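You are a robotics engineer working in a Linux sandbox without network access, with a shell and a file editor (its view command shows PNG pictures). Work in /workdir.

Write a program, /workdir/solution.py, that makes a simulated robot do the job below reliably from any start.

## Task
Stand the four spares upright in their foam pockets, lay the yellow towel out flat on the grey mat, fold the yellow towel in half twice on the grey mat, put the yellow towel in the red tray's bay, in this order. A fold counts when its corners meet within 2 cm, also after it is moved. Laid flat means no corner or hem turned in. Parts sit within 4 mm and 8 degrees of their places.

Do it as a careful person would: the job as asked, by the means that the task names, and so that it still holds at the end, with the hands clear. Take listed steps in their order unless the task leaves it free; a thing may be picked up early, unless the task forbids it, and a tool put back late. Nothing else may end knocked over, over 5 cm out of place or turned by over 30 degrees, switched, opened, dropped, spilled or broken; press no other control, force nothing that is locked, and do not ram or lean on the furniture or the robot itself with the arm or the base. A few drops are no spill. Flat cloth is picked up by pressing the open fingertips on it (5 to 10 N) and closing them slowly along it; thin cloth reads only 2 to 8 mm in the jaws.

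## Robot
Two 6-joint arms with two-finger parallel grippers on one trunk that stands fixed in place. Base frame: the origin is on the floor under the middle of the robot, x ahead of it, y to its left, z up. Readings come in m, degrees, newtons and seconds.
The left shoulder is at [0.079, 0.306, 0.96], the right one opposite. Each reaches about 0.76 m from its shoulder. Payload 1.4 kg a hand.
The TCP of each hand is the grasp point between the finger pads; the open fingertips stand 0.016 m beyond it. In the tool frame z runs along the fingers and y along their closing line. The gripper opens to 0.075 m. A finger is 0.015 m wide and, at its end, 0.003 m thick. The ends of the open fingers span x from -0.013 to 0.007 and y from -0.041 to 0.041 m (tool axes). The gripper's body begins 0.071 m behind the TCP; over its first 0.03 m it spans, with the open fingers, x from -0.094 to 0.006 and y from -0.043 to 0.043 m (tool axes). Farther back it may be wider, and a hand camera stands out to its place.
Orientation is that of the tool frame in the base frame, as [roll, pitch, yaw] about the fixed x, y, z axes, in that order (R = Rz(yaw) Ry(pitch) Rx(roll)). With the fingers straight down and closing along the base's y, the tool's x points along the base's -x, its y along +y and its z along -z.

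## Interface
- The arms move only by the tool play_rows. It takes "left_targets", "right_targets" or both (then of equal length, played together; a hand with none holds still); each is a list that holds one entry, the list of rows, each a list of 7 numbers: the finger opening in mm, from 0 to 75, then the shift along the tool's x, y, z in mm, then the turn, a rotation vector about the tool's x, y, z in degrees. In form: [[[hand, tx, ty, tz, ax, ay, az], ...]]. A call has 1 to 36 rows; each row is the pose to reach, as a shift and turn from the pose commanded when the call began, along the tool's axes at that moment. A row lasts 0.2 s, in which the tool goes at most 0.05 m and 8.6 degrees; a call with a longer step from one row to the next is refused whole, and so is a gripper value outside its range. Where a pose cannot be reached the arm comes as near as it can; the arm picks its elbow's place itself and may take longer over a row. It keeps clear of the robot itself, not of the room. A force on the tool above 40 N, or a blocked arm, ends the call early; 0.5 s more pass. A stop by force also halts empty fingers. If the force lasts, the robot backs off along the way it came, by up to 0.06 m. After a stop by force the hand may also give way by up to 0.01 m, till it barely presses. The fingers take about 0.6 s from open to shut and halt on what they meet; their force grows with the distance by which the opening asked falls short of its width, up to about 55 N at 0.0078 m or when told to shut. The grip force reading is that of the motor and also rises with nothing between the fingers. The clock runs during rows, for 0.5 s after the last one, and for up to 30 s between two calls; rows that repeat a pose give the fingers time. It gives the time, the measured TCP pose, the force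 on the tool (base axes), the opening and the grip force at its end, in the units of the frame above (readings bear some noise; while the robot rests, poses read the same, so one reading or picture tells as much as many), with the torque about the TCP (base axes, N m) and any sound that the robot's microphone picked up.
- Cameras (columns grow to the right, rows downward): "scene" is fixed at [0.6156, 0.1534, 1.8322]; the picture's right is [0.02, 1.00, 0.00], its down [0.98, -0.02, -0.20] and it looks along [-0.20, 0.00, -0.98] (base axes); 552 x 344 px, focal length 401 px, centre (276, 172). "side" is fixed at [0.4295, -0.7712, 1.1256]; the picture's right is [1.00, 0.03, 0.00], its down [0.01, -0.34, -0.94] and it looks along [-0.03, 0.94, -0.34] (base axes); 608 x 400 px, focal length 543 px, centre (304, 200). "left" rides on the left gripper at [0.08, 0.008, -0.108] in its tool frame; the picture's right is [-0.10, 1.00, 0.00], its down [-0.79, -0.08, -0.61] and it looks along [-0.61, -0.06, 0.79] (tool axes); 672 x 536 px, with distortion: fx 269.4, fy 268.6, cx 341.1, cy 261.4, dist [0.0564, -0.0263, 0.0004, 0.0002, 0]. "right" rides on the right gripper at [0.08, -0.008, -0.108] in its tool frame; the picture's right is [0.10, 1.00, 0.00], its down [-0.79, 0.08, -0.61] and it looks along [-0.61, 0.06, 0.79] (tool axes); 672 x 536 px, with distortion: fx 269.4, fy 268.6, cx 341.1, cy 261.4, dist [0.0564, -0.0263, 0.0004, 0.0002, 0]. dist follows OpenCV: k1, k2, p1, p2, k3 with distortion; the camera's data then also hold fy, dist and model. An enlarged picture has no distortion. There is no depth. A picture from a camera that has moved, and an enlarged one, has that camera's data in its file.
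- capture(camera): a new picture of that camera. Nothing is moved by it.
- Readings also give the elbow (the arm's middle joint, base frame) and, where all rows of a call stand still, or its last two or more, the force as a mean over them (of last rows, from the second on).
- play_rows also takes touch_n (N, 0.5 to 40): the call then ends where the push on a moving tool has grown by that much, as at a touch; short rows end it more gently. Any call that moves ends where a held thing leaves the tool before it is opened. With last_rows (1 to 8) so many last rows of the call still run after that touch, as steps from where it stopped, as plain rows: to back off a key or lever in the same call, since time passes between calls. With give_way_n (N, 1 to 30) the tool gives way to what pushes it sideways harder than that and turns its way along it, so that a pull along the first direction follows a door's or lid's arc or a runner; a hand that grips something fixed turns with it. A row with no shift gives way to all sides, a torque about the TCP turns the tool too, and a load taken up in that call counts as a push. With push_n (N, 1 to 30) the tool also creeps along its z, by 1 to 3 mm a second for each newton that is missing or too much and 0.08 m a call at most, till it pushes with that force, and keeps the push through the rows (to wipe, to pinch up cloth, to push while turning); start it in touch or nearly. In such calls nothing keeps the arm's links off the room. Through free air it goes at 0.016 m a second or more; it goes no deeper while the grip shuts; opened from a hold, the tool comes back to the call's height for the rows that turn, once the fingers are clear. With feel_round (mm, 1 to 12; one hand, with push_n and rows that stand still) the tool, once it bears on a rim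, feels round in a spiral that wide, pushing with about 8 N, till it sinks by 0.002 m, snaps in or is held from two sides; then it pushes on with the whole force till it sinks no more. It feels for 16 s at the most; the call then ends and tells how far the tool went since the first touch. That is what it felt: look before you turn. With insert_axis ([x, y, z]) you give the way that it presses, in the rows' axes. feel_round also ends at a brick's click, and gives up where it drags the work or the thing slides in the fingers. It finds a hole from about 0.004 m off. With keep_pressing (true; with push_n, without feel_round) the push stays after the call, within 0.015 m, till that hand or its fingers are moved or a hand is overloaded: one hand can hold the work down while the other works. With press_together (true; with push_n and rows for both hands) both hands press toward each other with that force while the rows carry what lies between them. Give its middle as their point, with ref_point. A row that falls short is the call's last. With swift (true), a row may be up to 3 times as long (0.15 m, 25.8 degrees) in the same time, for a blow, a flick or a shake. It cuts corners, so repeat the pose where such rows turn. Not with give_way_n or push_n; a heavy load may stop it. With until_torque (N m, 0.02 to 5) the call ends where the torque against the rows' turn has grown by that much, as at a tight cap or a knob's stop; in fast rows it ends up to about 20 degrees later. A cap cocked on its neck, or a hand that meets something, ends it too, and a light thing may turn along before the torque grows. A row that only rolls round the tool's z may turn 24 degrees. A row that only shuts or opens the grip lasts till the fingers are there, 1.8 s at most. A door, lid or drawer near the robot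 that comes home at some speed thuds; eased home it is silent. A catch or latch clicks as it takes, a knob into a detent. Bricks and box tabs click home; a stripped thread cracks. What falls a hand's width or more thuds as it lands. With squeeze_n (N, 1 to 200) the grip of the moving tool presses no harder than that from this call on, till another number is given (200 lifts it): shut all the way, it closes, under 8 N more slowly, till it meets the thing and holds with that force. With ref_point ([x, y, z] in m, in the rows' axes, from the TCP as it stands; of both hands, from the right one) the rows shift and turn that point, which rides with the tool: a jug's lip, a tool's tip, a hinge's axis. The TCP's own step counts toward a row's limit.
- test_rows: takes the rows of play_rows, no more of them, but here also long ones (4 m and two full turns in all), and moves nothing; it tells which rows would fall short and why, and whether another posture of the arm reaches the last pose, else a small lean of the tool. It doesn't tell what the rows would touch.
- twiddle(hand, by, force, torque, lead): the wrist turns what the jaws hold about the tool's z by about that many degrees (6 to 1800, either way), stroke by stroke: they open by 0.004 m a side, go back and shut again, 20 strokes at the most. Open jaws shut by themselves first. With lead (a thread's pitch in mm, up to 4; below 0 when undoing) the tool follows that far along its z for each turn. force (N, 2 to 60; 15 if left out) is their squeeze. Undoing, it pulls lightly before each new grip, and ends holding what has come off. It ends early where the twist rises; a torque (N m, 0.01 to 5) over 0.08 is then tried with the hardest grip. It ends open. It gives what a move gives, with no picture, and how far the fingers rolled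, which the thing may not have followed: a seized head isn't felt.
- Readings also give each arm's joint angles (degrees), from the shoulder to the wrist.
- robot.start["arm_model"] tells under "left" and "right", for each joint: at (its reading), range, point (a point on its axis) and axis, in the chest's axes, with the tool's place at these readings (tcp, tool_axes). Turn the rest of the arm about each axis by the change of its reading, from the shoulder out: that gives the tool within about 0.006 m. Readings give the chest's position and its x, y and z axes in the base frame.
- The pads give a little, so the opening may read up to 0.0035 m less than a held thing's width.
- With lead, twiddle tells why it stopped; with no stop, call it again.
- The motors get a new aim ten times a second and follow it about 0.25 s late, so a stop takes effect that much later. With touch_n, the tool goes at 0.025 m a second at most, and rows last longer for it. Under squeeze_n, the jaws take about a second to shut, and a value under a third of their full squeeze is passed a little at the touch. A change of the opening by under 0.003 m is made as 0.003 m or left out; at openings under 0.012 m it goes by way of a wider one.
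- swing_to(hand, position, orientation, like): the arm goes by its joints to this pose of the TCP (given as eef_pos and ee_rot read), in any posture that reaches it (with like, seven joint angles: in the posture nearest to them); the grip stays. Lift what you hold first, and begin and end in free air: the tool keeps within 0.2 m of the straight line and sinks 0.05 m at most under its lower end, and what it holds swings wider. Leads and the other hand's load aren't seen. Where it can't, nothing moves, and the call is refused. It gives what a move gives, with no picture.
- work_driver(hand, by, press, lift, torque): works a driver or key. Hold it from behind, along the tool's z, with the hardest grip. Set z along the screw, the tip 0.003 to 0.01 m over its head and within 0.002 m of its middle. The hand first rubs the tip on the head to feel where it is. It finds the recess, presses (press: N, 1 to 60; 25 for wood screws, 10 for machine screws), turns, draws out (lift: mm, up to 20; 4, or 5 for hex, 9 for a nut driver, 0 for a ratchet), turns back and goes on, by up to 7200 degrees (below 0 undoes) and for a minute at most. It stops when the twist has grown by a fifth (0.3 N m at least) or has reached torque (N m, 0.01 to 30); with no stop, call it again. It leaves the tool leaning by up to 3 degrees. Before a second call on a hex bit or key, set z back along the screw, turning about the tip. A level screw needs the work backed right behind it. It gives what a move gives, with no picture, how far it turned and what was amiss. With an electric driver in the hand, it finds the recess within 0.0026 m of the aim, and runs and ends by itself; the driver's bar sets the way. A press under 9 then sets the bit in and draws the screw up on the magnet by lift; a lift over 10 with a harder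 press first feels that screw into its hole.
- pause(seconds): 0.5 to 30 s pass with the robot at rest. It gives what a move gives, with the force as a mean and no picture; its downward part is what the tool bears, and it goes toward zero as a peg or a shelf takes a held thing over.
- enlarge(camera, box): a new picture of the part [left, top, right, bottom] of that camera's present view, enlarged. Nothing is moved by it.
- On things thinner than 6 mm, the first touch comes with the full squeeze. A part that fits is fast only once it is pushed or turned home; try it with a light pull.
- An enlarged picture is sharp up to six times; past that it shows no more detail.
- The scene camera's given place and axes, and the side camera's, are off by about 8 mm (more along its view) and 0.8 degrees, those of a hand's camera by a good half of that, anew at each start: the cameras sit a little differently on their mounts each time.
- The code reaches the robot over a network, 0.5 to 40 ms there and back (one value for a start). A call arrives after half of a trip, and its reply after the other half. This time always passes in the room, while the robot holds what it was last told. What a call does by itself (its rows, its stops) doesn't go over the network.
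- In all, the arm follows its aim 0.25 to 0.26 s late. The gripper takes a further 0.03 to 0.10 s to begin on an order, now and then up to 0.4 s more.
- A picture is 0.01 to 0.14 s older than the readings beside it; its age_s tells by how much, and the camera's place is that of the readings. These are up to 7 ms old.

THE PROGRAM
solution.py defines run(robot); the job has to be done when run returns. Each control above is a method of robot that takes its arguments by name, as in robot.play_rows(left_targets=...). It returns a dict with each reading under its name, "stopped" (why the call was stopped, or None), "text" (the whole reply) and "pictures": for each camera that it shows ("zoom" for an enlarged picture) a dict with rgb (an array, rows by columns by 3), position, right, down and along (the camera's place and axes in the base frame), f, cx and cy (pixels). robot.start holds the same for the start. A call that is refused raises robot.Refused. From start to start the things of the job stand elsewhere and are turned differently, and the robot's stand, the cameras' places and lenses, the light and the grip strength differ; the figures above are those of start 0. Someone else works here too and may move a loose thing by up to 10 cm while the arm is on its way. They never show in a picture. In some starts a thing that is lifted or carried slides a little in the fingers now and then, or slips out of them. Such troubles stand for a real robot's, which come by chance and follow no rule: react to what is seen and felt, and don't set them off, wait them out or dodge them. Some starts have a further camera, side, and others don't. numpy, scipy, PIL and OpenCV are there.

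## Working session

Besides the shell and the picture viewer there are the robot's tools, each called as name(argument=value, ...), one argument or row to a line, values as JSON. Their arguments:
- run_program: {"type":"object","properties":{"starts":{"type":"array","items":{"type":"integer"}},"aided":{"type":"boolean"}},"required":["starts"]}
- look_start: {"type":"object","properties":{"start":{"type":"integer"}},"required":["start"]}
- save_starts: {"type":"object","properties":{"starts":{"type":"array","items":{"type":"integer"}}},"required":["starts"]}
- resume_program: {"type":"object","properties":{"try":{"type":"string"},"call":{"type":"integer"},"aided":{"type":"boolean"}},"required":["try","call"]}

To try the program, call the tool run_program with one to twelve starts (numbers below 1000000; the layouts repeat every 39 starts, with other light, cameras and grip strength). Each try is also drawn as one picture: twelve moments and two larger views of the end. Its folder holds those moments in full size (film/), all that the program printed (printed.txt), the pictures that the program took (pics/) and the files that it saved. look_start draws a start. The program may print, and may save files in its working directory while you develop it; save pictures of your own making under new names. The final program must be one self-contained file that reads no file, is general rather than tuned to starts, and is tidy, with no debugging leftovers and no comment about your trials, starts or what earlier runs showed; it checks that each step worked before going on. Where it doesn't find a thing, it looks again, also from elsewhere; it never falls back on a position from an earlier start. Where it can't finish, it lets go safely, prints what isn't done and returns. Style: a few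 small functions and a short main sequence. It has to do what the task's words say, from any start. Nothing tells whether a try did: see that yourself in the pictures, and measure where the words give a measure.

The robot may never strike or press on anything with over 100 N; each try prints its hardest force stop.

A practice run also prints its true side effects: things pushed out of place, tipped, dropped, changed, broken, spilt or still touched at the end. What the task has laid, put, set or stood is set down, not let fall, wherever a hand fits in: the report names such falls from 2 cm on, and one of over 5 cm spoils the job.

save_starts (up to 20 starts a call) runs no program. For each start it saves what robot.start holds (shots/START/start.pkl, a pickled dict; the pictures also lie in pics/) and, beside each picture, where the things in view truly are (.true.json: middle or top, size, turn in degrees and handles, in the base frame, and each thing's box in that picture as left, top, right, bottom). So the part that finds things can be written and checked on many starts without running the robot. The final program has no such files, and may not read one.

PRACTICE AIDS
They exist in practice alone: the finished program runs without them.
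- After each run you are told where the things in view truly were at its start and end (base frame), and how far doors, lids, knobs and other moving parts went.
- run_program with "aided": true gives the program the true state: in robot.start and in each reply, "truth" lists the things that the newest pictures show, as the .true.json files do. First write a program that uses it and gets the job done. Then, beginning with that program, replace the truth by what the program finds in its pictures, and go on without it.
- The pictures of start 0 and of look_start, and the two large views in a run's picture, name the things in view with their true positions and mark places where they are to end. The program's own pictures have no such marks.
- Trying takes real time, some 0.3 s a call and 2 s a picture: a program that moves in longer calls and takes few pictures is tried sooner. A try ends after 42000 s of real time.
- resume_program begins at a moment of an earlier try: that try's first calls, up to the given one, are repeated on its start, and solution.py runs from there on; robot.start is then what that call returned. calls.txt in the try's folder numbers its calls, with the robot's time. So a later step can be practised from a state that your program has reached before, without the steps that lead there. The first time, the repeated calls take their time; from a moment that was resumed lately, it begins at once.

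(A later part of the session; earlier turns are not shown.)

```bash
cd /workdir; cat src/e_spare_sight.py src/f_spare_plans.py
```

```text
# ---------------------------------------------------------------- finding the spares

POCKET_PLAY = 0.00186
WEAK_FIT, FAIR_FIT, GOOD_FIT = 0.55, 0.85, 1.3  # of at most 2
HONEY, PRINTED = YELLOW | AMBER, UNSEEN << 1
LIGHT = WHITE | UNSEEN << 2  # white, or any dull tone where it is in the shade
POSTURES = ((0, 0), (0.26, 1), (0.4, 1), (np.pi / 2, 0), (np.pi / 2, 1), (np.pi, 0))  # lean, and whether it may vary


def section(size):
    """32 points anticlockwise round a circle or, if the size's sides differ, a rectangle."""
    ring = np.array([heading(k * np.pi / 16) for k in range(32)])
    return ring / (1 if size[0] == size[1] else np.abs(ring).max(1, keepdims=True)) * [size[0], size[1], 0] / 2


def edge_rows(starts, ends, inner, outer):
    return np.c_[(starts + ends) / 2, ends - starts, inner, outer]


def moved_edges(edges, pose):
    return np.c_[placed(pose, edges[:, :3]), edges[:, 3:6] @ pose[1].T, edges[:, 6:]]


def fit_pose(view, edges, pose, prior, reaches):
    """The pose near this one at which edge samples, given in its frame, fit the view; and the share that agrees.

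    The reaches tell how far, in metres, each round of the fit looks for the edges."""
    def model(x):
        return view.pose, moved_edges(edges, shifted(pose, x, pose[0]))

    sight = (pose[0] - view.pose[0]) @ pose[1]
    change, _, agreeing = fit_edges(view, model, prior, np.int32(np.multiply(reaches, view.focal[0] / norm(sight)) + 2))
    lengths = np.linalg.norm(np.cross(edges[:, 3:6], sight), axis=1)
    return shifted(pose, change, pose[0]), lengths[agreeing].sum() / lengths.sum()


def fit_foam(view, bench, spares, prior):
    """The foam's pose as its pockets and the tray round it show it, and the share of their edges that is seen."""
    for spare in spares:
        if spare.pose:
            hidden = cv2.convexHull(np.int32(view.project(placed(spare.pose, 1.04 * spare.hull))))
            cv2.fillConvexPoly(view.classes, hidden, UNSEEN)
    pose = bench.foam.pose
    edges = np.vstack([edge_rows(s.rim, np.roll(s.rim, -1, 0), [DULL] * 32, [DULL] * 32) for s in spares]
                      + [moved_edges(tray_edges(bench.tray, view.pose[0], 0.004), inverse(pose))])
    edges = edges[view.classes_at(view.project(placed(pose, edges[:, :3]))) != UNSEEN]
    if len(edges) < 20:
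        raise Trouble("the foam is not in view")
    return fit_pose(view, edges, pose, prior, (0.006, 0.004, 0.002, 0.001, 0.0005))


class Spare:
    """A spare: its shape as a mesh of coloured faces, the place of its pocket, and where it was last seen.

    Its surfaces run from the middle of its foot to that of its top, each to a share of its width and height."""

    def __init__(self, name, size, pocket, marks, surfaces, squeeze, crest=0.0, reversible=False):
        self.name, self.size, self.pocket, self.marks = name, np.array(size), pocket, marks
        self.squeeze, self.reversible, self.round = squeeze, reversible, size[0] == size[1]
        self.pose, self.seated = None, False
        profile, colours = [np.zeros(2)], []
        for width, height, colour in surfaces:
            count = int(norm((profile[-1] - (width, height)) * [size[1] / 2, size[2]]) / 0.005) + 1
            profile += list(np.linspace(profile[-1], (width, height), count + 1)[1:])
            colours += [[colour] * 32] * count
        mesh = np.array([section(size) * width + (height - 0.5) * size[2] * Z for width, height in profile])
        self.quads = np.array([mesh[:-1], np.roll(mesh[:-1], -1, 1), np.roll(mesh[1:], -1, 1), mesh[1:]])
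        self.middles = self.quads.mean(0)
        self.normals = np.cross(self.quads[2] - self.quads[0], self.quads[3] - self.quads[1]) / 2
        self.sure = np.array(colours)
        self.maybe = np.select([self.sure & PRINTED > 0, self.sure == HONEY, self.sure == DARK, self.sure == LIGHT],
                               [ANY, HONEY | WOOD, DARK | GREY, DULL], self.sure)
        self.sure &= ANY
        self.vivid = self.sure[0, 0] & ~DULL
        self.hull = np.vstack([section(size)[::2] + up * Z for up in np.linspace(-0.5, 0.5, 4) * size[2]])
        self.hull = np.vstack([self.hull, (size[2] / 2 + crest) * Z])
        self.rim = section(self.size + POCKET_PLAY) + pocket * Y

    def seat(self, foam):
        """The spare's pose in its pocket, from the pose of the foam's top."""
        return compose(foam, (np.array([0, self.pocket, POCKET_FLOOR - FOAM_TOP + self.size[2] / 2]), np.eye(3)))

    def is_sunk(self, foam):
        off = placed(inverse(self.seat(foam)), self.pose[0])
        return norm(off[:2]) < 0.008 and off[2] < 0.006

    def shows_at(self, view, pose):
        """Whether the view has the spare's colour where its upper half would be in this pose."""
        points = placed(pose, self.middles[self.middles[..., 2] > 0])
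        return np.mean(view.classes_at(view.project(points)) == self.marks[0]) > 0.2

    def match(self, view, centres, turns, ground=None):
        """For each pose, the area of the faces that show in their colours less that of those that don't."""
        middles, normals = (v.reshape(-1, 3)[::3] for v in (self.middles, self.normals))
        sure, maybe = self.sure.ravel()[::3], self.maybe.ravel()[::3]
        sight = (view.pose[0] - centres)[:, None] @ turns - middles
        points = centres[:, None] + middles @ turns.transpose(0, 2, 1)
        area = ((sight * normals).sum(2) / np.linalg.norm(sight, axis=2)).clip(0)
        if ground:
            area[ground.hides(points)] = 0
        classes = view.classes_at(view.project(points))
        return (area * (1 * (classes & sure > 0) - (classes & (maybe | UNSEEN) == 0))).sum(1), area @ (sure > 0)

    def likeness(self, view, ground, pose):
        gain, area = self.match(view, pose[0][None], pose[1][None], ground)
        return gain[0] / max(area[0], 1e-6)

    def search(self, view, seed, ground, lean, free):
        """The pose with this lean, resting on the ground near the seed, that best matches the view's colours."""
        random = np.random.default_rng(0)
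        spins, azimuths = random.integers(0, 4, 240) * np.pi / 2, random.uniform(0, 2 * np.pi, 240)
        turns = Rotation.from_euler("zxz", np.c_[spins, np.full(240, lean), azimuths]).as_matrix()
        centres = seed + random.normal(0, 0.008, (240, 3))
        for scatter in (1.2, 0.8, 0.5, 0.3, 0.2, 0):
            centres[:, 2] -= ground.gaps(centres[:, None] + 0.9 * self.hull @ turns.transpose(0, 2, 1)).min(1) - 0.002
            best = np.tile(np.argsort(-self.match(view, centres, turns)[0])[:10], 12)
            nudges = random.normal(0, scatter, (120, 6)) * (np.arange(120) >= 10)[:, None]
            centres = centres[best] + 0.003 * nudges[:, :3]
            turns = Rotation.from_rotvec([0.1 * free, 0.1 * free, 0.2] * nudges[:, 3:]).as_matrix() @ turns[best]
        return centres[0], turns[0]

    def edges(self, eye):
        """Samples of the outline, the borders between colours and the top's rim, for an eye in the spare's frame."""
        facing, rows = ((eye - self.middles) * self.normals).sum(2) > 0, []
        top = self.normals[..., 2] > 0.9 * np.linalg.norm(self.normals, axis=2)
        for k, shift in enumerate(((1, 0), (0, -1), (-1, 0), (0, 1))):
            starts, ends = self.quads[k], self.quads[(k + 1) % 4]
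            open_to, sure, maybe, rim = (np.roll(v, shift, (0, 1)) for v in (facing, self.sure, self.maybe, top))
            border = ((sure > 0) | (self.sure == DARK)) & (sure & self.sure == 0) | rim & ~top & (k == 2)
            outer = np.where(open_to, maybe, ANY & ~self.sure & ~self.vivid)
            shown = facing & (self.sure > 0) & (starts != ends).any(2) & (~open_to | border) & (outer > 0)
            rows.append(edge_rows(starts[shown], ends[shown], self.maybe[shown], outer[shown]))
        return np.vstack(rows)

    def fit(self, view, ground, pose, prior):
        """A score for the pose near this one at which the spare's edges fit a close view, and that pose."""
        for reaches in ((0.005, 0.004), (0.003, 0.002), (0.001, 0.0006, 0.0006)):
            edges = self.edges(placed(inverse(pose), view.pose[0]))
            edges = edges[~ground.hides(placed(pose, edges[:, :3]))]
            if len(edges) < 8:
                return 0.0, pose
            pose, support = fit_pose(view, edges, pose, prior, reaches)
        return support + self.likeness(view, ground, pose) - 40 * max(0, self.depth_in(ground, pose) - 0.004), pose

    def depth_in(self, ground, pose):
        return -ground.gaps(placed(pose, self.hull * [0.7, 0.7, 1] if pose[1][2, 2] > 0.5 else self.hull)).min()

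    def label_agrees(self, view, pose):
        """From 1, if the end in view is a printed top or a plain foot, to -1 if it is not."""
        sight = unit(placed(inverse(pose), view.pose[0]))[2]
        end = placed(pose, level_grid(np.sign(sight) * self.size[2] / 2 * Z, 0.7 * self.size[:2], 0.001))
        contrast = view.sample(view.tone, view.project(end))[..., 0].std()
        return np.clip(4 * sight, -1, 1) * np.clip(contrast / 0.03 - 2, -1, 1)

    def oddness(self, view, ground, pose):
        """How much speaks against a pose: leaning on level ground, standing on its head, or a misplaced label."""
        lean, level = tilt(pose[1][:, 2]), np.ptp(ground.at(placed(pose, 1.2 * self.hull))) < 0.003
        return ((0.05 + 0.4 * level) * (abs(np.sin(2 * lean)) > 0.25) + 0.15 * (lean > 2.5)
                - 0.2 * (not self.round and self.label_agrees(view, pose)))

    def seek(self, view, ground, near, top, last=None):
        """The best fit of the spare near a point, where its top is expected in that direction."""
        fits, guesses = [], [(last, 0)] if last else []
        for lean, free in POSTURES:
            centre, found = self.search(view, near, ground, lean, free)
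            guesses += [((centre, R), free) for R in [found] + [found * [1, -1, -1]] * (lean == np.pi / 2)
                        if R[:, 2] @ top > 0 or not self.reversible]
        for guess, free in guesses:
            score, pose = self.fit(view, ground, guess, spread(0.003, 0.003, 0.002, [0.015 + 0.1 * free] * 2, 0.1))
            change = norm(pose[1][:, 2] - top)
            fits.append((score - self.oddness(view, ground, pose) - 0.02 * change - min(0.1, 0.3 * change), pose))
        note("   find", self.name, near, [(round(np.degrees(tilt(f[1][1][:, 2]))), round(float(f[0]), 2)) for f in fits])  #dbg
        return max(fits, key=first, default=(0.0, last))

    def find_again(self, view, ground):
        """Finds the spare near its last pose, at the distance from the camera at which it rests on the ground."""
        score, pose = self.seek(view, ground, self.pose[0], self.pose[1][:, 2], self.pose)
        self.pose = pose if score > FAIR_FIT else None
        if self.pose and abs(depth := self.depth_in(ground, self.pose)) < 0.005:
            sight = unit(view.pose[0] - self.pose[0])
            self.pose = self.pose[0] + depth * (Z + sight[2] * at_height(sight, 0)), self.pose[1]
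        return self.pose is not None

    def find_in_hand(self, view, ground, expected, hand):
        """The spare's pose between the pads of a hand, along which it may have slid or swung; with its score."""
        best, axes = (FAIR_FIT, expected), np.kron(np.eye(2), hand[1])
        prior = axes @ spread(0.003, 0.001, 0.003, 0.015, 0.05, 0.015) @ axes.T
        for swing, slide in itertools.product((0, 0.3, -0.3, 0.7, -0.7), (0, 0.005, -0.005, 0.012)):
            guess = shifted(expected, np.r_[-slide * Z, swing * hand[1][:, 1]], placed(hand, -0.008 * Z))
            score, pose = self.fit(view, ground, guess, prior)
            change = 20 * norm(pose[0] - expected[0]) + norm(pose[1][:, 2] - expected[1][:, 2])
            best = max(best, (score - min(0.5, change), pose), key=first)
            if best[0] > 1.5:
                break
        return best

    def sightings(self, view, ground, others):
        """Places on the table, away from the others, where a wide view may show the spare; the likeliest first."""
        grid, found = level_grid(ground.table.centre + 0.03 * Z, ground.table.size - 0.04, 0.003), []
        masks = [(view.classes_at(view.project(grid)) & mark > 0).astype(np.float32) for mark in self.marks]
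        peaks = np.max([cv2.GaussianBlur(m, (0, 0), 3.5) - 2 * cv2.GaussianBlur(m, (0, 0), 12) for m in masks], 0)
        for _ in range(8):
            for point in others:
                peaks[np.linalg.norm((grid - point)[..., :2], axis=2) < 0.028] = -1
            others = [grid.reshape(-1, 3)[peaks.argmax()]]
            poses = [self.search(view, others[0], ground, lean, 0) for lean in (0, np.pi / 2)]
            found.append(max(((self.likeness(view, ground, pose), pose[0]) for pose in poses), key=first))
        return [centre for likeness, centre in sorted(found, key=first, reverse=True)
                if likeness > 0.3 and ground.table.outside(centre) < -0.015]


def make_spares():
    box = [(1, 0, GREEN), (1, 1, GREEN), (0.9, 1, GREEN), (0, 1, GREEN | PRINTED)]
    jar = [(1, 0, HONEY), (1, 0.705, HONEY), (1.005, 1, LIGHT), (0.8, 1, LIGHT), (0, 1, WHITE | PRINTED)]
    reel = [(1, 0, BLUE), (1, 0.06, BLUE), (1, 0.8, PRINTED), (1, 0.94, ANY & ~BLUE), (1, 1, BLUE), (0, 1, BLUE)]
    capacitor = [(1.0, 0, WHITE), (1.0, 0.99, LIGHT), (0.92, 1.02, PRINTED), (0, 1.02, DARK)]
    return [Spare("crimp box", (0.052, 0.028, 0.032), -0.028, [GREEN], box, 20),
            Spare("flux jar", (0.042, 0.042, 0.0333), 0.030, [WHITE, WHITE | AMBER], jar, 30),
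            Spare("solder reel", (0.036, 0.036, 0.034), 0.084, [BLUE, BLUE | NAVY], reel, 30, reversible=True),
            Spare("capacitor", (0.030, 0.030, 0.050), -0.082, [WHITE, WHITE | DARK], capacitor, 30, crest=0.006)]


# ---------------------------------------------------------------- planning a spare's move

YAWS = np.array([turn(Z * k * np.pi / 12) for k in range(24)])


def awkwardness(arm, points, turns):
    """How hard poses are for an arm, by their reach, their lean and the roll of the wrist."""
    out = (points - arm.base) * [1, 1, 0]
    reach = np.linalg.norm(out, axis=-1, keepdims=True)
    lean = np.clip(3.7 * (reach - 0.45), 0, 0.8)
    slant = np.linalg.norm(turns[..., 2] - np.sin(lean) * out / reach + np.cos(lean) * Z, axis=-1)
    roll = 1 + (turns[..., 0] * out / reach).sum(-1)
    return slant + 0.15 * roll ** 2 + 4 * (np.abs(reach[..., 0] - 0.36) - 0.1).clip(0)


def grasps(spare):
    """Poses of the fingertips in the spare's frame that come from above, with their prices and widths."""
    up = spare.pose[1][2]
    for closing in YAWS @ heading(bearing(np.cross(up, Z))) if spare.round else (X, Y, -X, -Y):
        for pitch in np.arange(-16, 16) * np.pi / 16:
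            R = hand_down(closing, pitch)
            if abs(closing @ up) < 0.35 and R[:, 2] @ up < -0.55:
                depth = spare.size[2] - 0.027 if abs(pitch) < 0.3 else 0.011
                middle = np.clip(-3 * R[2, 2], -1, 1) * (spare.size[2] / 2 - depth) * Z
                for price, rise in ((0, 0), (0.5, (depth - 0.004) * Z if up[2] > 0.5 else 0.005 * up)):
                    yield price, (middle + rise + R @ [0.002, 0, 0.008], R), norm(spare.size * closing)


def spots(rig, spare, ground, hand, handy):
    """Clear level places on the mat and in the bay, with their prices; handy ones are in the right hand's reach."""
    grid = level_grid(rig.bench.mat.centre - 0.1 * Y, (0.39, 0.72), 0.015).reshape(-1, 3)
    tops = ground.at(grid[:, None] + np.vstack([section((size, size)) for size in (0.03, 0.06, 0.09)]))
    grid[:, 2] = tops.min(1)
    reach, passing = (np.linalg.norm((grid - rig.arm[h].base)[:, :2], axis=1) for h in (hand, "right"))
    way = np.linalg.norm((grid - spare.pose[0])[:, :2], axis=1)
    prices = (way + (way < 0.05) + 4 * (np.abs(reach - 0.36) - 0.06).clip(0)
              + 4 * (0.28 - grid[:, 0]).clip(0) + 5 * (ground.table.outside(grid) + 0.08).clip(0)
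              + (passing > 0.47) * (99 if handy else 0.5) + 99 * (passing < 0.22)
              + 99 * (np.ptp(tops, axis=1) > 0.001) + 99 * (grid[:, 2] > BAY_FLOOR + 0.001)
              + (grid[:, 2] > TABLE + 0.001) * (0.3 if spare.pose[1][2, 2] > 0.8 else 0.8))
    for _ in range(8):
        best = prices.argmin()
        if prices[best] < 99:
            yield grid[best], prices[best]
        prices[np.linalg.norm(grid - grid[best], axis=1) < 0.04] = 99


class Move:
    """A way for a hand to take a spare, and to put it in its "pocket", "stand" it or "lay" it somewhere else."""

    def __init__(self, rig, spare, hand, aim):
        self.rig, self.spare, self.hand, self.aim, self.arm = rig, spare, hand, aim, rig.arm[hand]
        self.ground = rig.terrain.including([other for other in rig.spares if other is not spare])
        self.grasp = self.target = self.width = self.opening = None

    def room(self, pose, opening, margin):
        return self.ground.gaps(placed(pose, hand_points(round(opening, 3))), margin).min()

    def holds(self, steady):
        """The best ways to take the spare; with steady, near to how the hand is turned now."""
        ways = []
        for price, grasp, width in grasps(self.spare):
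            pose = compose(self.spare.pose, grasp)
            price += awkwardness(self.arm, *pose) + abs(pose[1][2, 1]) + steady * norm(pose[1] - self.arm.pose[1]) / 2
            price += 0.7 * sum(norm(pose[0] - p) < 0.06 and norm(pose[1] - R) < 0.6 for p, R in self.arm.blocked)
            if price < 3 and (self.aim != "pocket" or grasp[1][2, 2] < -0.97):
                for play, margin, extra in ((0.02, 0.008, 0), (0.014, 0.004, 0.25), (0.008, 0.002, 0.6)):
                    if self.room(pose, width + play, margin) > 0.001:
                        ways.append((price + extra, grasp, width, width + play))
                        break
        ways.sort(key=first)
        slant = 0.02 if self.aim == "pocket" else 0.07
        return [way for way in ways[:80] if self.arm.reaches(compose(self.spare.pose, way[1]), slant)]

    def targets(self, grasp, places):
        """Poses in which the spare, held like this, could be set down, with their prices."""
        rest = np.eye(3)
        if self.aim == "lay":
            rest = aligned(-at_height(grasp[1][:, 2], 0), Z)
        turns = self.rig.bench.foam.axes @ YAWS[::12 if self.aim == "pocket" and not self.spare.round else 1] @ rest
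        for place, price in places:
            centre = place - (self.spare.hull @ rest[2]).min() * Z
            prices = price + awkwardness(self.arm, centre + turns @ grasp[0], turns @ grasp[1])
            prices += 2 * turns[:, :, 2] @ unit(at_height(centre - self.arm.base, 0))
            yield from ((p, (centre, R)) for p, R in zip(prices, turns))

    def choose(self, holds, least_room=0.001):
        """Settles on the easiest of these holds together with a target; tells whether there is one."""
        places = [(at_height(self.rig.bench.foam.point(0, self.spare.pocket), POCKET_FLOOR), 0)]
        if self.aim != "pocket" and holds:
            places = list(spots(self.rig, self.spare, self.ground, self.hand, self.spare.pose[1][2, 2] > 0.8))
        ways = [(hold[0] + price, target, hold) for hold in holds for price, target in self.targets(hold[1], places)]
        unreached = np.zeros((0, 3, 3))
        for _, target, (_, grasp, width, opening) in sorted(ways, key=first)[:6000]:
            pose = compose(target, grasp)
            alike = np.sum(np.linalg.norm(unreached - pose[1], axis=(1, 2)) < 0.3)
            if alike < 3 and self.room(pose, width + 0.008, 0.002 if self.aim == "pocket" else 0.01) > least_room:
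                if self.arm.reaches(pose):
                    self.grasp, self.target, self.width, self.opening = grasp, target, width, opening
                    note("plan", self.spare.name, self.hand, self.aim, f"price {_:.2f} tries {len(unreached)} pick tilt {np.degrees(tilt(-compose(self.spare.pose, grasp)[1][:, 2])):.0f} place tilt {np.degrees(tilt(-pose[1][:, 2])):.0f} open {opening - width:.3f}", target[0], target[1][:, 2].round(2))  #dbg
                    return True
                unreached = np.r_[unreached, [pose[1]]]
        return False

    def has_target(self):
        """Settles on a target that suits the way in which the spare is held; tells whether there is one."""
        return any(self.choose([(0, self.grasp, self.width, self.opening)], room) for room in (0.001, -0.004))

    def route(self):
        """Poses that carry the spare low, round what stands high and clear of the table's edge, to above its target."""
        chain, start, end = self.arm.true, self.arm.pose[0], compose(self.target, self.grasp)
        end = raised(end, 0.028 if self.aim == "pocket" else 0.015)
        shares = np.linspace(0, 1, int(norm(end[0] - start) / 0.03) + 3)[1:]
        turns = [chain.pose(self.arm.q + share * (chain.solve(end) - self.arm.q))[0][1] for share in shares]
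        body = np.vstack([hand_points(round(self.width, 3)), placed(inverse(self.grasp), self.spare.hull)])
        routes = []
        for bend in np.linspace(-0.6, 0.6, 13):
            line = at_height(end[0] - start, 0)
            points = start + np.outer(shares, line) + np.outer(np.sin(np.pi * shares), np.cross(line, Z) * bend)
            gaps = self.ground.gaps(points[:, None] + body @ np.transpose(turns, (0, 2, 1)), 0.015).min(1)
            points[:, 2] += ndimage.maximum_filter1d(0.013 - gaps, 3)
            points[-1, 2] = max(points[-1, 2], end[0][2])
            risk = 2 * (np.abs(np.linalg.norm((points - self.arm.base)[:, :2], axis=1) - 0.38) - 0.14).clip(0)
            risk += 12 * (self.ground.table.outside(points) + 0.1).clip(0) ** 2
            routes.append(((points[:, 2] + risk).mean() + 0.02 * abs(bend), list(zip(points, turns))))
        route = min(routes, key=first)[1]
        return [(at_height(start, max(start[2], route[0][0][2])), self.arm.pose[1])] + route


def plan_move(rig, spare, near=None):
    """The move that takes the spare furthest on its way to its pocket, if there is one; near is a hand above it."""
    hands = sorted(HANDS, key=lambda hand: norm(rig.arm[hand].base - spare.pose[0]))
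    aims = ("stand",) if spare.pose[1][2, 2] > 0.8 else ("stand", "lay")
    for aim, hand in [("pocket", "right")] + [(aim, hand) for aim in aims for hand in hands]:
        move = Move(rig, spare, hand, aim)
        if move.choose(move.holds(steady=hand == near)):
            return move
    return None
```

```bash
cd /workdir; cat src/g_spare_moves.py src/h_outline.py
```

```text
# ---------------------------------------------------------------- moving the spares

# The toe's way into a pocket: how far it is ahead of its place and above the foam, and the spare's lean.
WAY_IN = ((-0.004, 0.007, 0.17), (-0.004, -0.0055, 0.17), (0.007, -0.0055, 0.17), (0.007, -0.0065, 0.12),
          (0.007, -0.0075, 0.07), (0.005, -0.0085, 0.025), (0.003, -0.0105, 0), (0, -0.018, 0))


def places_to_look(rig, spare, last, wide):
    """Where a spare may be: where it last was, then where scene views of the board and beyond suggest."""
    others, bench = [s.pose[0] for s in rig.spares if s.pose], rig.bench
    if last:
        yield last[0]
    for centre in (bench.board.centre, None, bench.mat.centre, bench.tray.centre):
        view = wide if centre is None else rig.overview(centre, 0.23)
        yield from spare.sightings(view, rig.terrain, others)[:3]


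def misses(rig, point):
    """How often a hand has come to this point in vain since the last time that one took something."""
    return sum(norm(point - missed) < 0.025 for missed in rig.missed)


def best_fit(rig, spare, looks, least):
    """The pose that fits best in these looks: views, each with a place and the way in which the top may point."""
    best, others = (least, None), [other.pose[0] for other in rig.spares if other.pose]
    for view, near, top in looks:
        score, pose = spare.seek(view, rig.terrain, near, top)
        if pose and all(norm(pose[0] - other) > 0.022 for other in others):
            best = max(best, (score - 0.2 * min(2, misses(rig, pose[0])), pose), key=first)
        if best[0] > GOOD_FIT:
            break
    return best[1]


def scene_looks(rig, places):
    """Close scene views of these places; a spare that lies there has mostly toppled away from the board's middle."""
    board, tried = rig.bench.board, []
    for near in places:
        if all(norm(near - place) > 0.01 for place in tried):
            tried.append(near)
            middle = board.point(np.clip(board.local(near)[0], -0.1, 0.1), 0)
            yield rig.overview(near, 0.07), near, unit(Z + unit(at_height(near - middle, 0)))


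def hand_looks(rig, spare):
    """Views from the hands at a few places above the bench, where they may show the spare."""
    for hand, ahead, aside in (("left", 0.3, 0.1), ("left", 0.3, -0.15), ("right", 0.3, 0.15), ("right", 0.3, -0.1)):
        rig.park([OTHER[hand]])
        rig.travel({hand: (at_height(rig.arm[hand].base + [ahead, aside, 0], 1.0), hand_down(Y))})
        view = rig.look(hand)
        for near in spare.sightings(view, rig.terrain, [other.pose[0] for other in rig.spares if other.pose]):
            yield view, near, Z


def survey(rig):
    """Maps the bench and finds the spares; returns those that are not in their pockets."""
    rig.park()
    bench, wide = rig.bench, rig.overview(rig.bench.mat.centre, 0.5)
    bench.follow(wide)
    close, last = rig.overview(bench.foam.centre, 0.13), {spare: spare.pose for spare in rig.spares}
    for spare in rig.spares:
        spare.seated = spare.seated and spare.shows_at(close, spare.seat(bench.foam.pose))
        spare.pose = spare.seat(bench.foam.pose) if spare.seated else None
    (centre, R), _ = fit_foam(close, bench, rig.spares, spread(0.003, 0.003, 1e-4, 1e-4, 1e-4, 0.01))
    note("survey foam", ((centre - bench.foam.centre) * 1000).round(1), round(_, 2))  #dbg
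    bench.tray = Rect(at_height(centre - FOAM_SHIFT * R[:, 0], TRAY_RIM), bearing(R[:, 0]), TRAY_SIZE)
    rig.terrain = Terrain(bench, rig.spares)
    rig.terrain.heap_up(wide, YELLOW, 0.075)
    rig.terrain.heap_up(wide, NAVY, 0.14)
    for least, spare in itertools.product((FAIR_FIT, WEAK_FIT), rig.spares):
        looks = scene_looks(rig, places_to_look(rig, spare, last[spare], wide))
        spare.pose = spare.pose or best_fit(rig, spare, looks, least)
    for spare in rig.spares:
        spare.pose = spare.pose or best_fit(rig, spare, hand_looks(rig, spare), WEAK_FIT)
    tell(rig, "survey")  #dbg
    return [spare for spare in rig.spares if not spare.seated]


def close_look(rig, hand, centre, radius=0.055):
    return rig.enlarge(hand, rig.look(hand), centre, radius)


def way_up(pose, height):
    """The pose of a hand that is drawn back by this much, upward between the planes of its fingers."""
    closing = pose[1][:, 1]
    return pose[0] + height * unit(Z - closing[2] * closing), pose[1]


def viewpoint(rig, spare):
    """The nearer hand and a pose well above the spare, for a closer look where no way to take it is known."""
    hand = min(HANDS, key=lambda h: norm(rig.arm[h].base - spare.pose[0]))
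    out = unit(at_height(spare.pose[0] - rig.arm[hand].base, 0))
    return hand, (spare.pose[0] + 0.05 * Z - 0.02 * out, hand_down(np.cross(Z, out)))


def approach(rig, spare):
    """Brings a hand above the spare and looks at it until the plan holds; returns the move."""
    move = plan_move(rig, spare)
    rig.missed.append(spare.pose[0])
    for _ in range(4):
        hand, aimed = (move.hand, compose(spare.pose, move.grasp)) if move else viewpoint(rig, spare)
        rig.park([OTHER[hand]])
        rig.arm[hand].opening = move.opening if move else 0.075
        rig.travel({hand: way_up(aimed, 0.05)})
        if not spare.find_again(close_look(rig, hand, spare.pose[0]), rig.terrain):
            break
        tell(rig, "approach", spare)  #dbg
        move = plan_move(rig, spare, near=hand)
        if not move:
            raise Trouble(f"the {spare.name} cannot be taken where it lies")
        goal = compose(spare.pose, move.grasp)
        if move.hand == hand and norm(goal[0] - aimed[0]) < 0.015 and norm(goal[1] - aimed[1]) < 0.6:
            rig.missed.clear()
            return move
    raise Trouble(f"the {spare.name} is not where it was seen")


def holds_spare(arm):
    return arm.opening == 0 and arm.width > 0.02


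def look_at_hold(move, radius=0.055):
    """Measures how the spare sits in the fingers, where it may have slid or swung; returns the view."""
    arm, spare = move.arm, move.spare
    if not holds_spare(arm):
        raise Trouble(f"the {spare.name} is not in the fingers")
    view = close_look(move.rig, move.hand, compose(arm.pose, inverse(move.grasp))[0], radius)
    expected = compose(arm.pose, inverse(move.grasp))
    _, spare.pose = spare.find_in_hand(view, move.rig.terrain, expected, arm.pose)
    move.grasp, move.width = compose(inverse(spare.pose), arm.pose), arm.width
    note("   hold", round(_, 2), (arm.pose[1].T @ (spare.pose[0] - expected[0]) * 1000).round(1), np.degrees(arm.pose[1].T @ angle_of(spare.pose[1] @ expected[1].T)).round(1), arm.width); tell(move.rig, "hold", spare)  #dbg
    return view


def pick_up(move):
    rig, hand, goal = move.rig, move.hand, compose(move.spare.pose, move.grasp)
    rig.move({hand: [way_up(goal, 0.025), goal]}, step=0.015, opening=move.opening)
    rig.settle({hand: goal}, 0.006)
    if (move.arm.pose[0] - goal[0])[2] > 0.009:
        raise Trouble(f"the fingers did not get round the {move.spare.name}")
    rig.grip([hand], 0.0, squeeze_n=move.spare.squeeze)
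    move.grasp = compose(inverse(move.spare.pose), move.arm.pose)
    move.grasp[0][:] -= move.grasp[1][:, 1] * (move.grasp[1][:, 1] @ move.grasp[0])
    rig.lift([hand], 0.022, step=0.012)
    look_at_hold(move)
    if placed(inverse(move.grasp), move.spare.hull[:-1])[:, 2].min() > -0.006:
        raise Trouble(f"the {move.spare.name} has slid to the fingertips")


def release(move, play):
    move.rig.grip([move.hand], min(0.075, move.arm.width + play))
    move.rig.lift([move.hand], 0.05, step=0.02)


def set_down(move):
    """Sets the spare down on a clear place, and looks how it has come to rest."""
    rig, hand, spare = move.rig, move.hand, move.spare
    if not move.has_target():
        raise Trouble(f"there is no place for the {spare.name} as it is held")
    rig.move({hand: move.route()}, step=0.033)
    look_at_hold(move)
    goal = compose(move.target, move.grasp)
    rig.move({hand: [raised(goal, 0.008), raised(goal, -0.002)]}, step=0.008)
    if (move.arm.pose[0] - goal[0])[2] > 0.002:
        rig.move({hand: raised(goal, -0.004)})
    spare.pose = compose(move.arm.pose, inverse(move.grasp))
    release(move, 0.014)
    spare.find_again(close_look(rig, hand, spare.pose[0]), rig.terrain)
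    tell(rig, "released", spare)  #dbg


def way_in(move, foam, toe):
    """Poses of the hand that lean the spare over a point of its foot's edge, the toe, dip that into the pocket,
    slide it against the pocket's wall, stand the spare up about it and push it home."""
    spare, poses = move.spare, []
    centre, R = compose(spare.seat(foam), (0 * Z, move.rig.bench.foam.axes.T @ move.target[1]))
    pivot, axis = centre + R @ (toe - spare.size[2] / 2 * Z), R @ np.cross(Z, unit(toe / spare.size ** 2))
    for ahead, up, lean in WAY_IN:
        shift = (FOAM_TOP - POCKET_FLOOR + up) * Z + ahead * R @ (2 * toe / spare.size)
        poses.append(compose(shifted((centre, R), np.r_[shift, lean * axis], pivot), move.grasp))
    return poses


def toes(move):
    """The points of the foot's edge with which the hand can lead the spare in, the farthest from the arm first."""
    found, inward = [], unit(at_height(move.arm.base - move.target[0], 0))
    for toe in section(move.spare.size)[4::8] if not move.spare.round else section(move.spare.size)[::4]:
        dipped = way_in(move, move.rig.bench.foam.pose, toe)[1]
        if move.room(dipped, move.width, 0.002) > -0.002 and move.arm.reaches(dipped, 0.035):
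            found.append((inward @ move.target[1] @ unit(toe), toe))
    return [toe for _, toe in sorted(found, key=first)]


def see_foam(move):
    """The foam's pose, from a view that also shows how the spare is held."""
    view = look_at_hold(move, 0.075)
    foam, share = fit_foam(view, move.rig.bench, move.rig.spares, spread(0.003, 0.003, 0.001, 0.003, 0.003, 0.008))
    note("   line", round(share, 2), round(view.share(move.rig.bench.foam, RED | WOOD), 2), "foam", ((foam[0] - move.rig.bench.foam.centre) * 1000).round(1))  #dbg
    if share < 0.15 or view.share(move.rig.bench.foam, RED | WOOD) > 0.15:
        raise Trouble("the foam is not where it was seen")
    return foam


def insert(move):
    """Leads the spare into its pocket and lets go once it is felt and seen to stand there; tells whether it does."""
    rig, hand, spare = move.rig, move.hand, move.spare
    for attempt in range(4):
        choices = toes(move)[:3] if move.has_target() else []
        if not choices:
            break
        toe = choices[attempt % len(choices)]
        rig.move({hand: move.route() + way_in(move, rig.bench.foam.pose, toe)[:1]}, step=0.033)
        way = way_in(move, see_foam(move), toe)
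        before = move.grasp  #dbg
        rig.move({hand: way}, step=0.003)
        foam = see_foam(move)
        trial_report(move, foam, toe, way, before, len(choices))  #dbg
        if (move.arm.pose[0] - way[-1][0])[2] < 0.0095 and spare.is_sunk(foam):
            release(move, 0.009)
            spare.seated = True
            return True
        rig.lift([hand], 0.028, step=0.01)
    return False


def seat_spare(rig, spare):
    """Moves the spare, from one hand to the other and upright as needed, until it stands in its pocket."""
    for _ in range(6):
        if not spare.pose:
            break
        move = approach(rig, spare)
        try:
            pick_up(move)
            if move.aim == "pocket":
                if insert(move):
                    return
                move.aim = "stand"
            set_down(move)
        except Trouble:
            abandon(move)
            raise
    raise Trouble(f"the {spare.name} did not get to its pocket")


def abandon(move):
    """Sets a spare that is still held down on what lies under it, and takes the hand away."""
    if holds_spare(move.arm):
        points = placed(compose(move.arm.pose, inverse(move.grasp)), move.spare.hull)
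        with contextlib.suppress(Trouble):
            move.rig.lift([move.hand], -move.ground.gaps(points).min(), step=0.008)
    release(move, max(0.01, move.width - move.arm.width))


def stand_spares(rig):
    """Stands every spare in its pocket; tells whether they all are."""
    tries = dict.fromkeys(rig.spares, 0)

    def order(spare):
        in_the_way = spare.pose and spare.pose[0][1] < rig.bench.mat.centre[1] + 0.1
        return spare.pose is None, tries[spare] // 2, not in_the_way

    for _ in range(24):
        try:
            loose = survey(rig)
            if not loose or min(tries[spare] for spare in loose) > 6 or rig.t > PATIENCE + 300:
                return not loose
            for spare in sorted(loose, key=order):
                tries[spare] += 1
                seat_spare(rig, spare)
        except Trouble as trouble:
            print("Trying again:", trouble)
            note("TROUBLE", rig.t, trouble)  #dbg
    return False


# ---------------------------------------------------------------- the towel's outline

TOWEL_SIZE = (0.275, 0.37)
LAYER = 0.003


class Corner:
    """A point of the outline, the two edges that leave it, and how far it is from a crisp right angle."""

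    def __init__(self, point, edges, flaw):
        self.point, self.edges, self.flaw = point, edges, flaw
        self.inward = unit(edges[0] + edges[1])


class Outline:
    """The outline of the towel in a view, as points every 2 mm, anticlockwise.

    Where an arm cuts it in pieces, it is that of the largest or of the one that is near a given point."""

    def __init__(self, view, height=TABLE + LAYER, near=None):
        mask = cv2.morphologyEx((view.classes == YELLOW).astype(np.uint8), cv2.MORPH_OPEN, np.ones((3, 3)))
        mask = cv2.resize(cv2.GaussianBlur(mask * 255, (0, 0), 0.7), None, fx=3, fy=3)
        contours = cv2.findContours((mask > 128).astype(np.uint8), cv2.RETR_EXTERNAL, cv2.CHAIN_APPROX_NONE)[0]
        if not contours:
            raise Trouble("the towel is not in view")
        least = max(map(cv2.contourArea, contours)) * (1 if near is None else 0.1)
        pixels = min(((c[:, 0] - 1) / 3 for c in contours if cv2.contourArea(c) >= least),
                     key=lambda piece: near is None or norm(piece.mean(0) - view.project(near)))
        ring = ndimage.gaussian_filter1d(view.on_level(pixels, height), 2, axis=0, mode="wrap")
        area = np.cross(ring, np.roll(ring, -1, 0))[:, 2].sum() / 2
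        ring, self.area = ring[::int(np.sign(area))], abs(area)
        way = np.r_[0, np.cumsum(np.linalg.norm(np.diff(ring, axis=0), axis=1))]
        self.points = np.transpose([np.interp(np.arange(0, way[-1], 0.002), way, c) for c in ring.T])
        self.view, self.centre = view, self.points.mean(0)

    def corners(self):
        """The outline's jutting points, the crispest first."""
        def edge(sign):
            near, middle, far = (np.roll(self.points, -sign * k, 0) for k in (3, 11, 20))
            along = (far - near) / np.linalg.norm(far - near, axis=1, keepdims=True).clip(1e-6)
            return along, sum(np.abs(np.cross(along, p - near)[:, 2]) for p in (middle, self.points))

        (ahead, bend_ahead), (behind, bend_behind) = edge(1), edge(-1)
        angle = np.arctan2(np.cross(ahead, behind)[:, 2], (ahead * behind).sum(1)) % (2 * np.pi)
        flaw = np.abs(angle - np.pi / 2) / 0.3 + (bend_ahead + bend_behind) / 0.006
        best = (flaw == ndimage.minimum_filter1d(flaw, 21, mode="wrap")) & (angle < 2.6)
        found = [Corner(self.points[i], (ahead[i], behind[i]), flaw[i]) for i in np.flatnonzero(best)]
        return sorted(found, key=lambda corner: corner.flaw)

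    def bulk(self, point):
        """How much of the ground round a point the towel covers."""
        near = level_grid(point, (0.2, 0.2), 0.005)
        near = near[np.linalg.norm(near - point, axis=2) < 0.1]
        return np.mean(self.view.classes_at(self.view.project(near)) == YELLOW)

    def tip(self, outward):
        return self.points[(self.points @ outward).argmax()]

    def nearest(self, point):
        return self.points[np.linalg.norm(self.points - point, axis=1).argmin()]

    def box(self):
        """The smallest rectangle round the outline, with its first axis nearest to x."""
        centre, size, degrees = cv2.minAreaRect(self.points[:, :2].astype(np.float32) * 1000)
        quarters = round(degrees / 90)
        size = np.roll(size, quarters) / 1000
        return Rect([*np.divide(centre, 1000), self.centre[2]], np.radians(degrees - 90 * quarters), size)

    def exposure(self, corner, edge):
        """How much of the hem that leaves a corner along this edge can be followed in the picture, from 0 to 1."""
        along, aside = np.arange(0.02, 0.2, 0.002), np.arange(-22, 23) * 0.001
        grid = corner.point + along[:, None, None] * edge + aside[None, :, None] * np.cross(Z, edge)
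        tone = self.view.sample(self.view.tone, self.view.project(grid))
        shade = ndimage.gaussian_filter(tone[..., 2] + 0.3 * tone[..., 1], (2.5, 0.5))
        line, step = np.abs(shade - ndimage.median_filter(shade, (1, 13))), np.abs(np.gradient(shade, axis=1))
        total = -300 * np.abs(aside)
        for i, evidence in enumerate(np.minimum(np.maximum(line, 2 * step) / 0.07, 1)):
            total = evidence + (np.maximum(total, ndimage.maximum_filter1d(total, 3) - 0.3) if i % 2 else total)
        return total.max() / len(along)


def bright_edges(shade):
    """For each cell, how clearly the shade rises across some line that runs from it along the second axis."""
    rise = ndimage.maximum_filter1d(np.gradient(shade, axis=0), 3, axis=0).clip(0, 0.05) / 0.05
    return np.max([np.mean([np.roll(rise, (-round(slope * k), -k), (0, 1)) for k in range(2, 30)], 0)
                   for slope in np.linspace(-0.3, 0.3, 13)], 0)


def stacked_corners(view, corner, a, b, layers):
    """The layers' corners that show near a corner of a folded towel, from which its edges run along a and b.

    These are the steps of the outline, and the innermost wedge that is brighter than what lies under it."""
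    steps = np.arange(-20, 85) * 0.001
    grid = corner + (2 * layers * LAYER + 0.002) * Z + steps[:, None, None] * a + steps[None, :, None] * b
    yellow = cv2.GaussianBlur(view.rgb @ np.float32([1, 1, -1]), (0, 0), 1).clip(10)
    shade = ndimage.gaussian_filter(np.log(view.sample(yellow, view.project(grid))), 0.6)
    clear = np.minimum(bright_edges(shade), bright_edges(shade.T).T)[:72, :72]
    wedges = grid[:72, :72][(clear >= min(0.7, 0.9 * clear.max())) & (clear == ndimage.maximum_filter(clear, 5))]
    outline = Outline(view, corner[2] + 2 * LAYER)
    return [max(wedges, key=lambda point: point @ (a + b)) - 0.0015 * (a + b)] + [
        outline.tip(-a * share - b * (1 - share)) for share in (0.3, 0.5, 0.7)]
```

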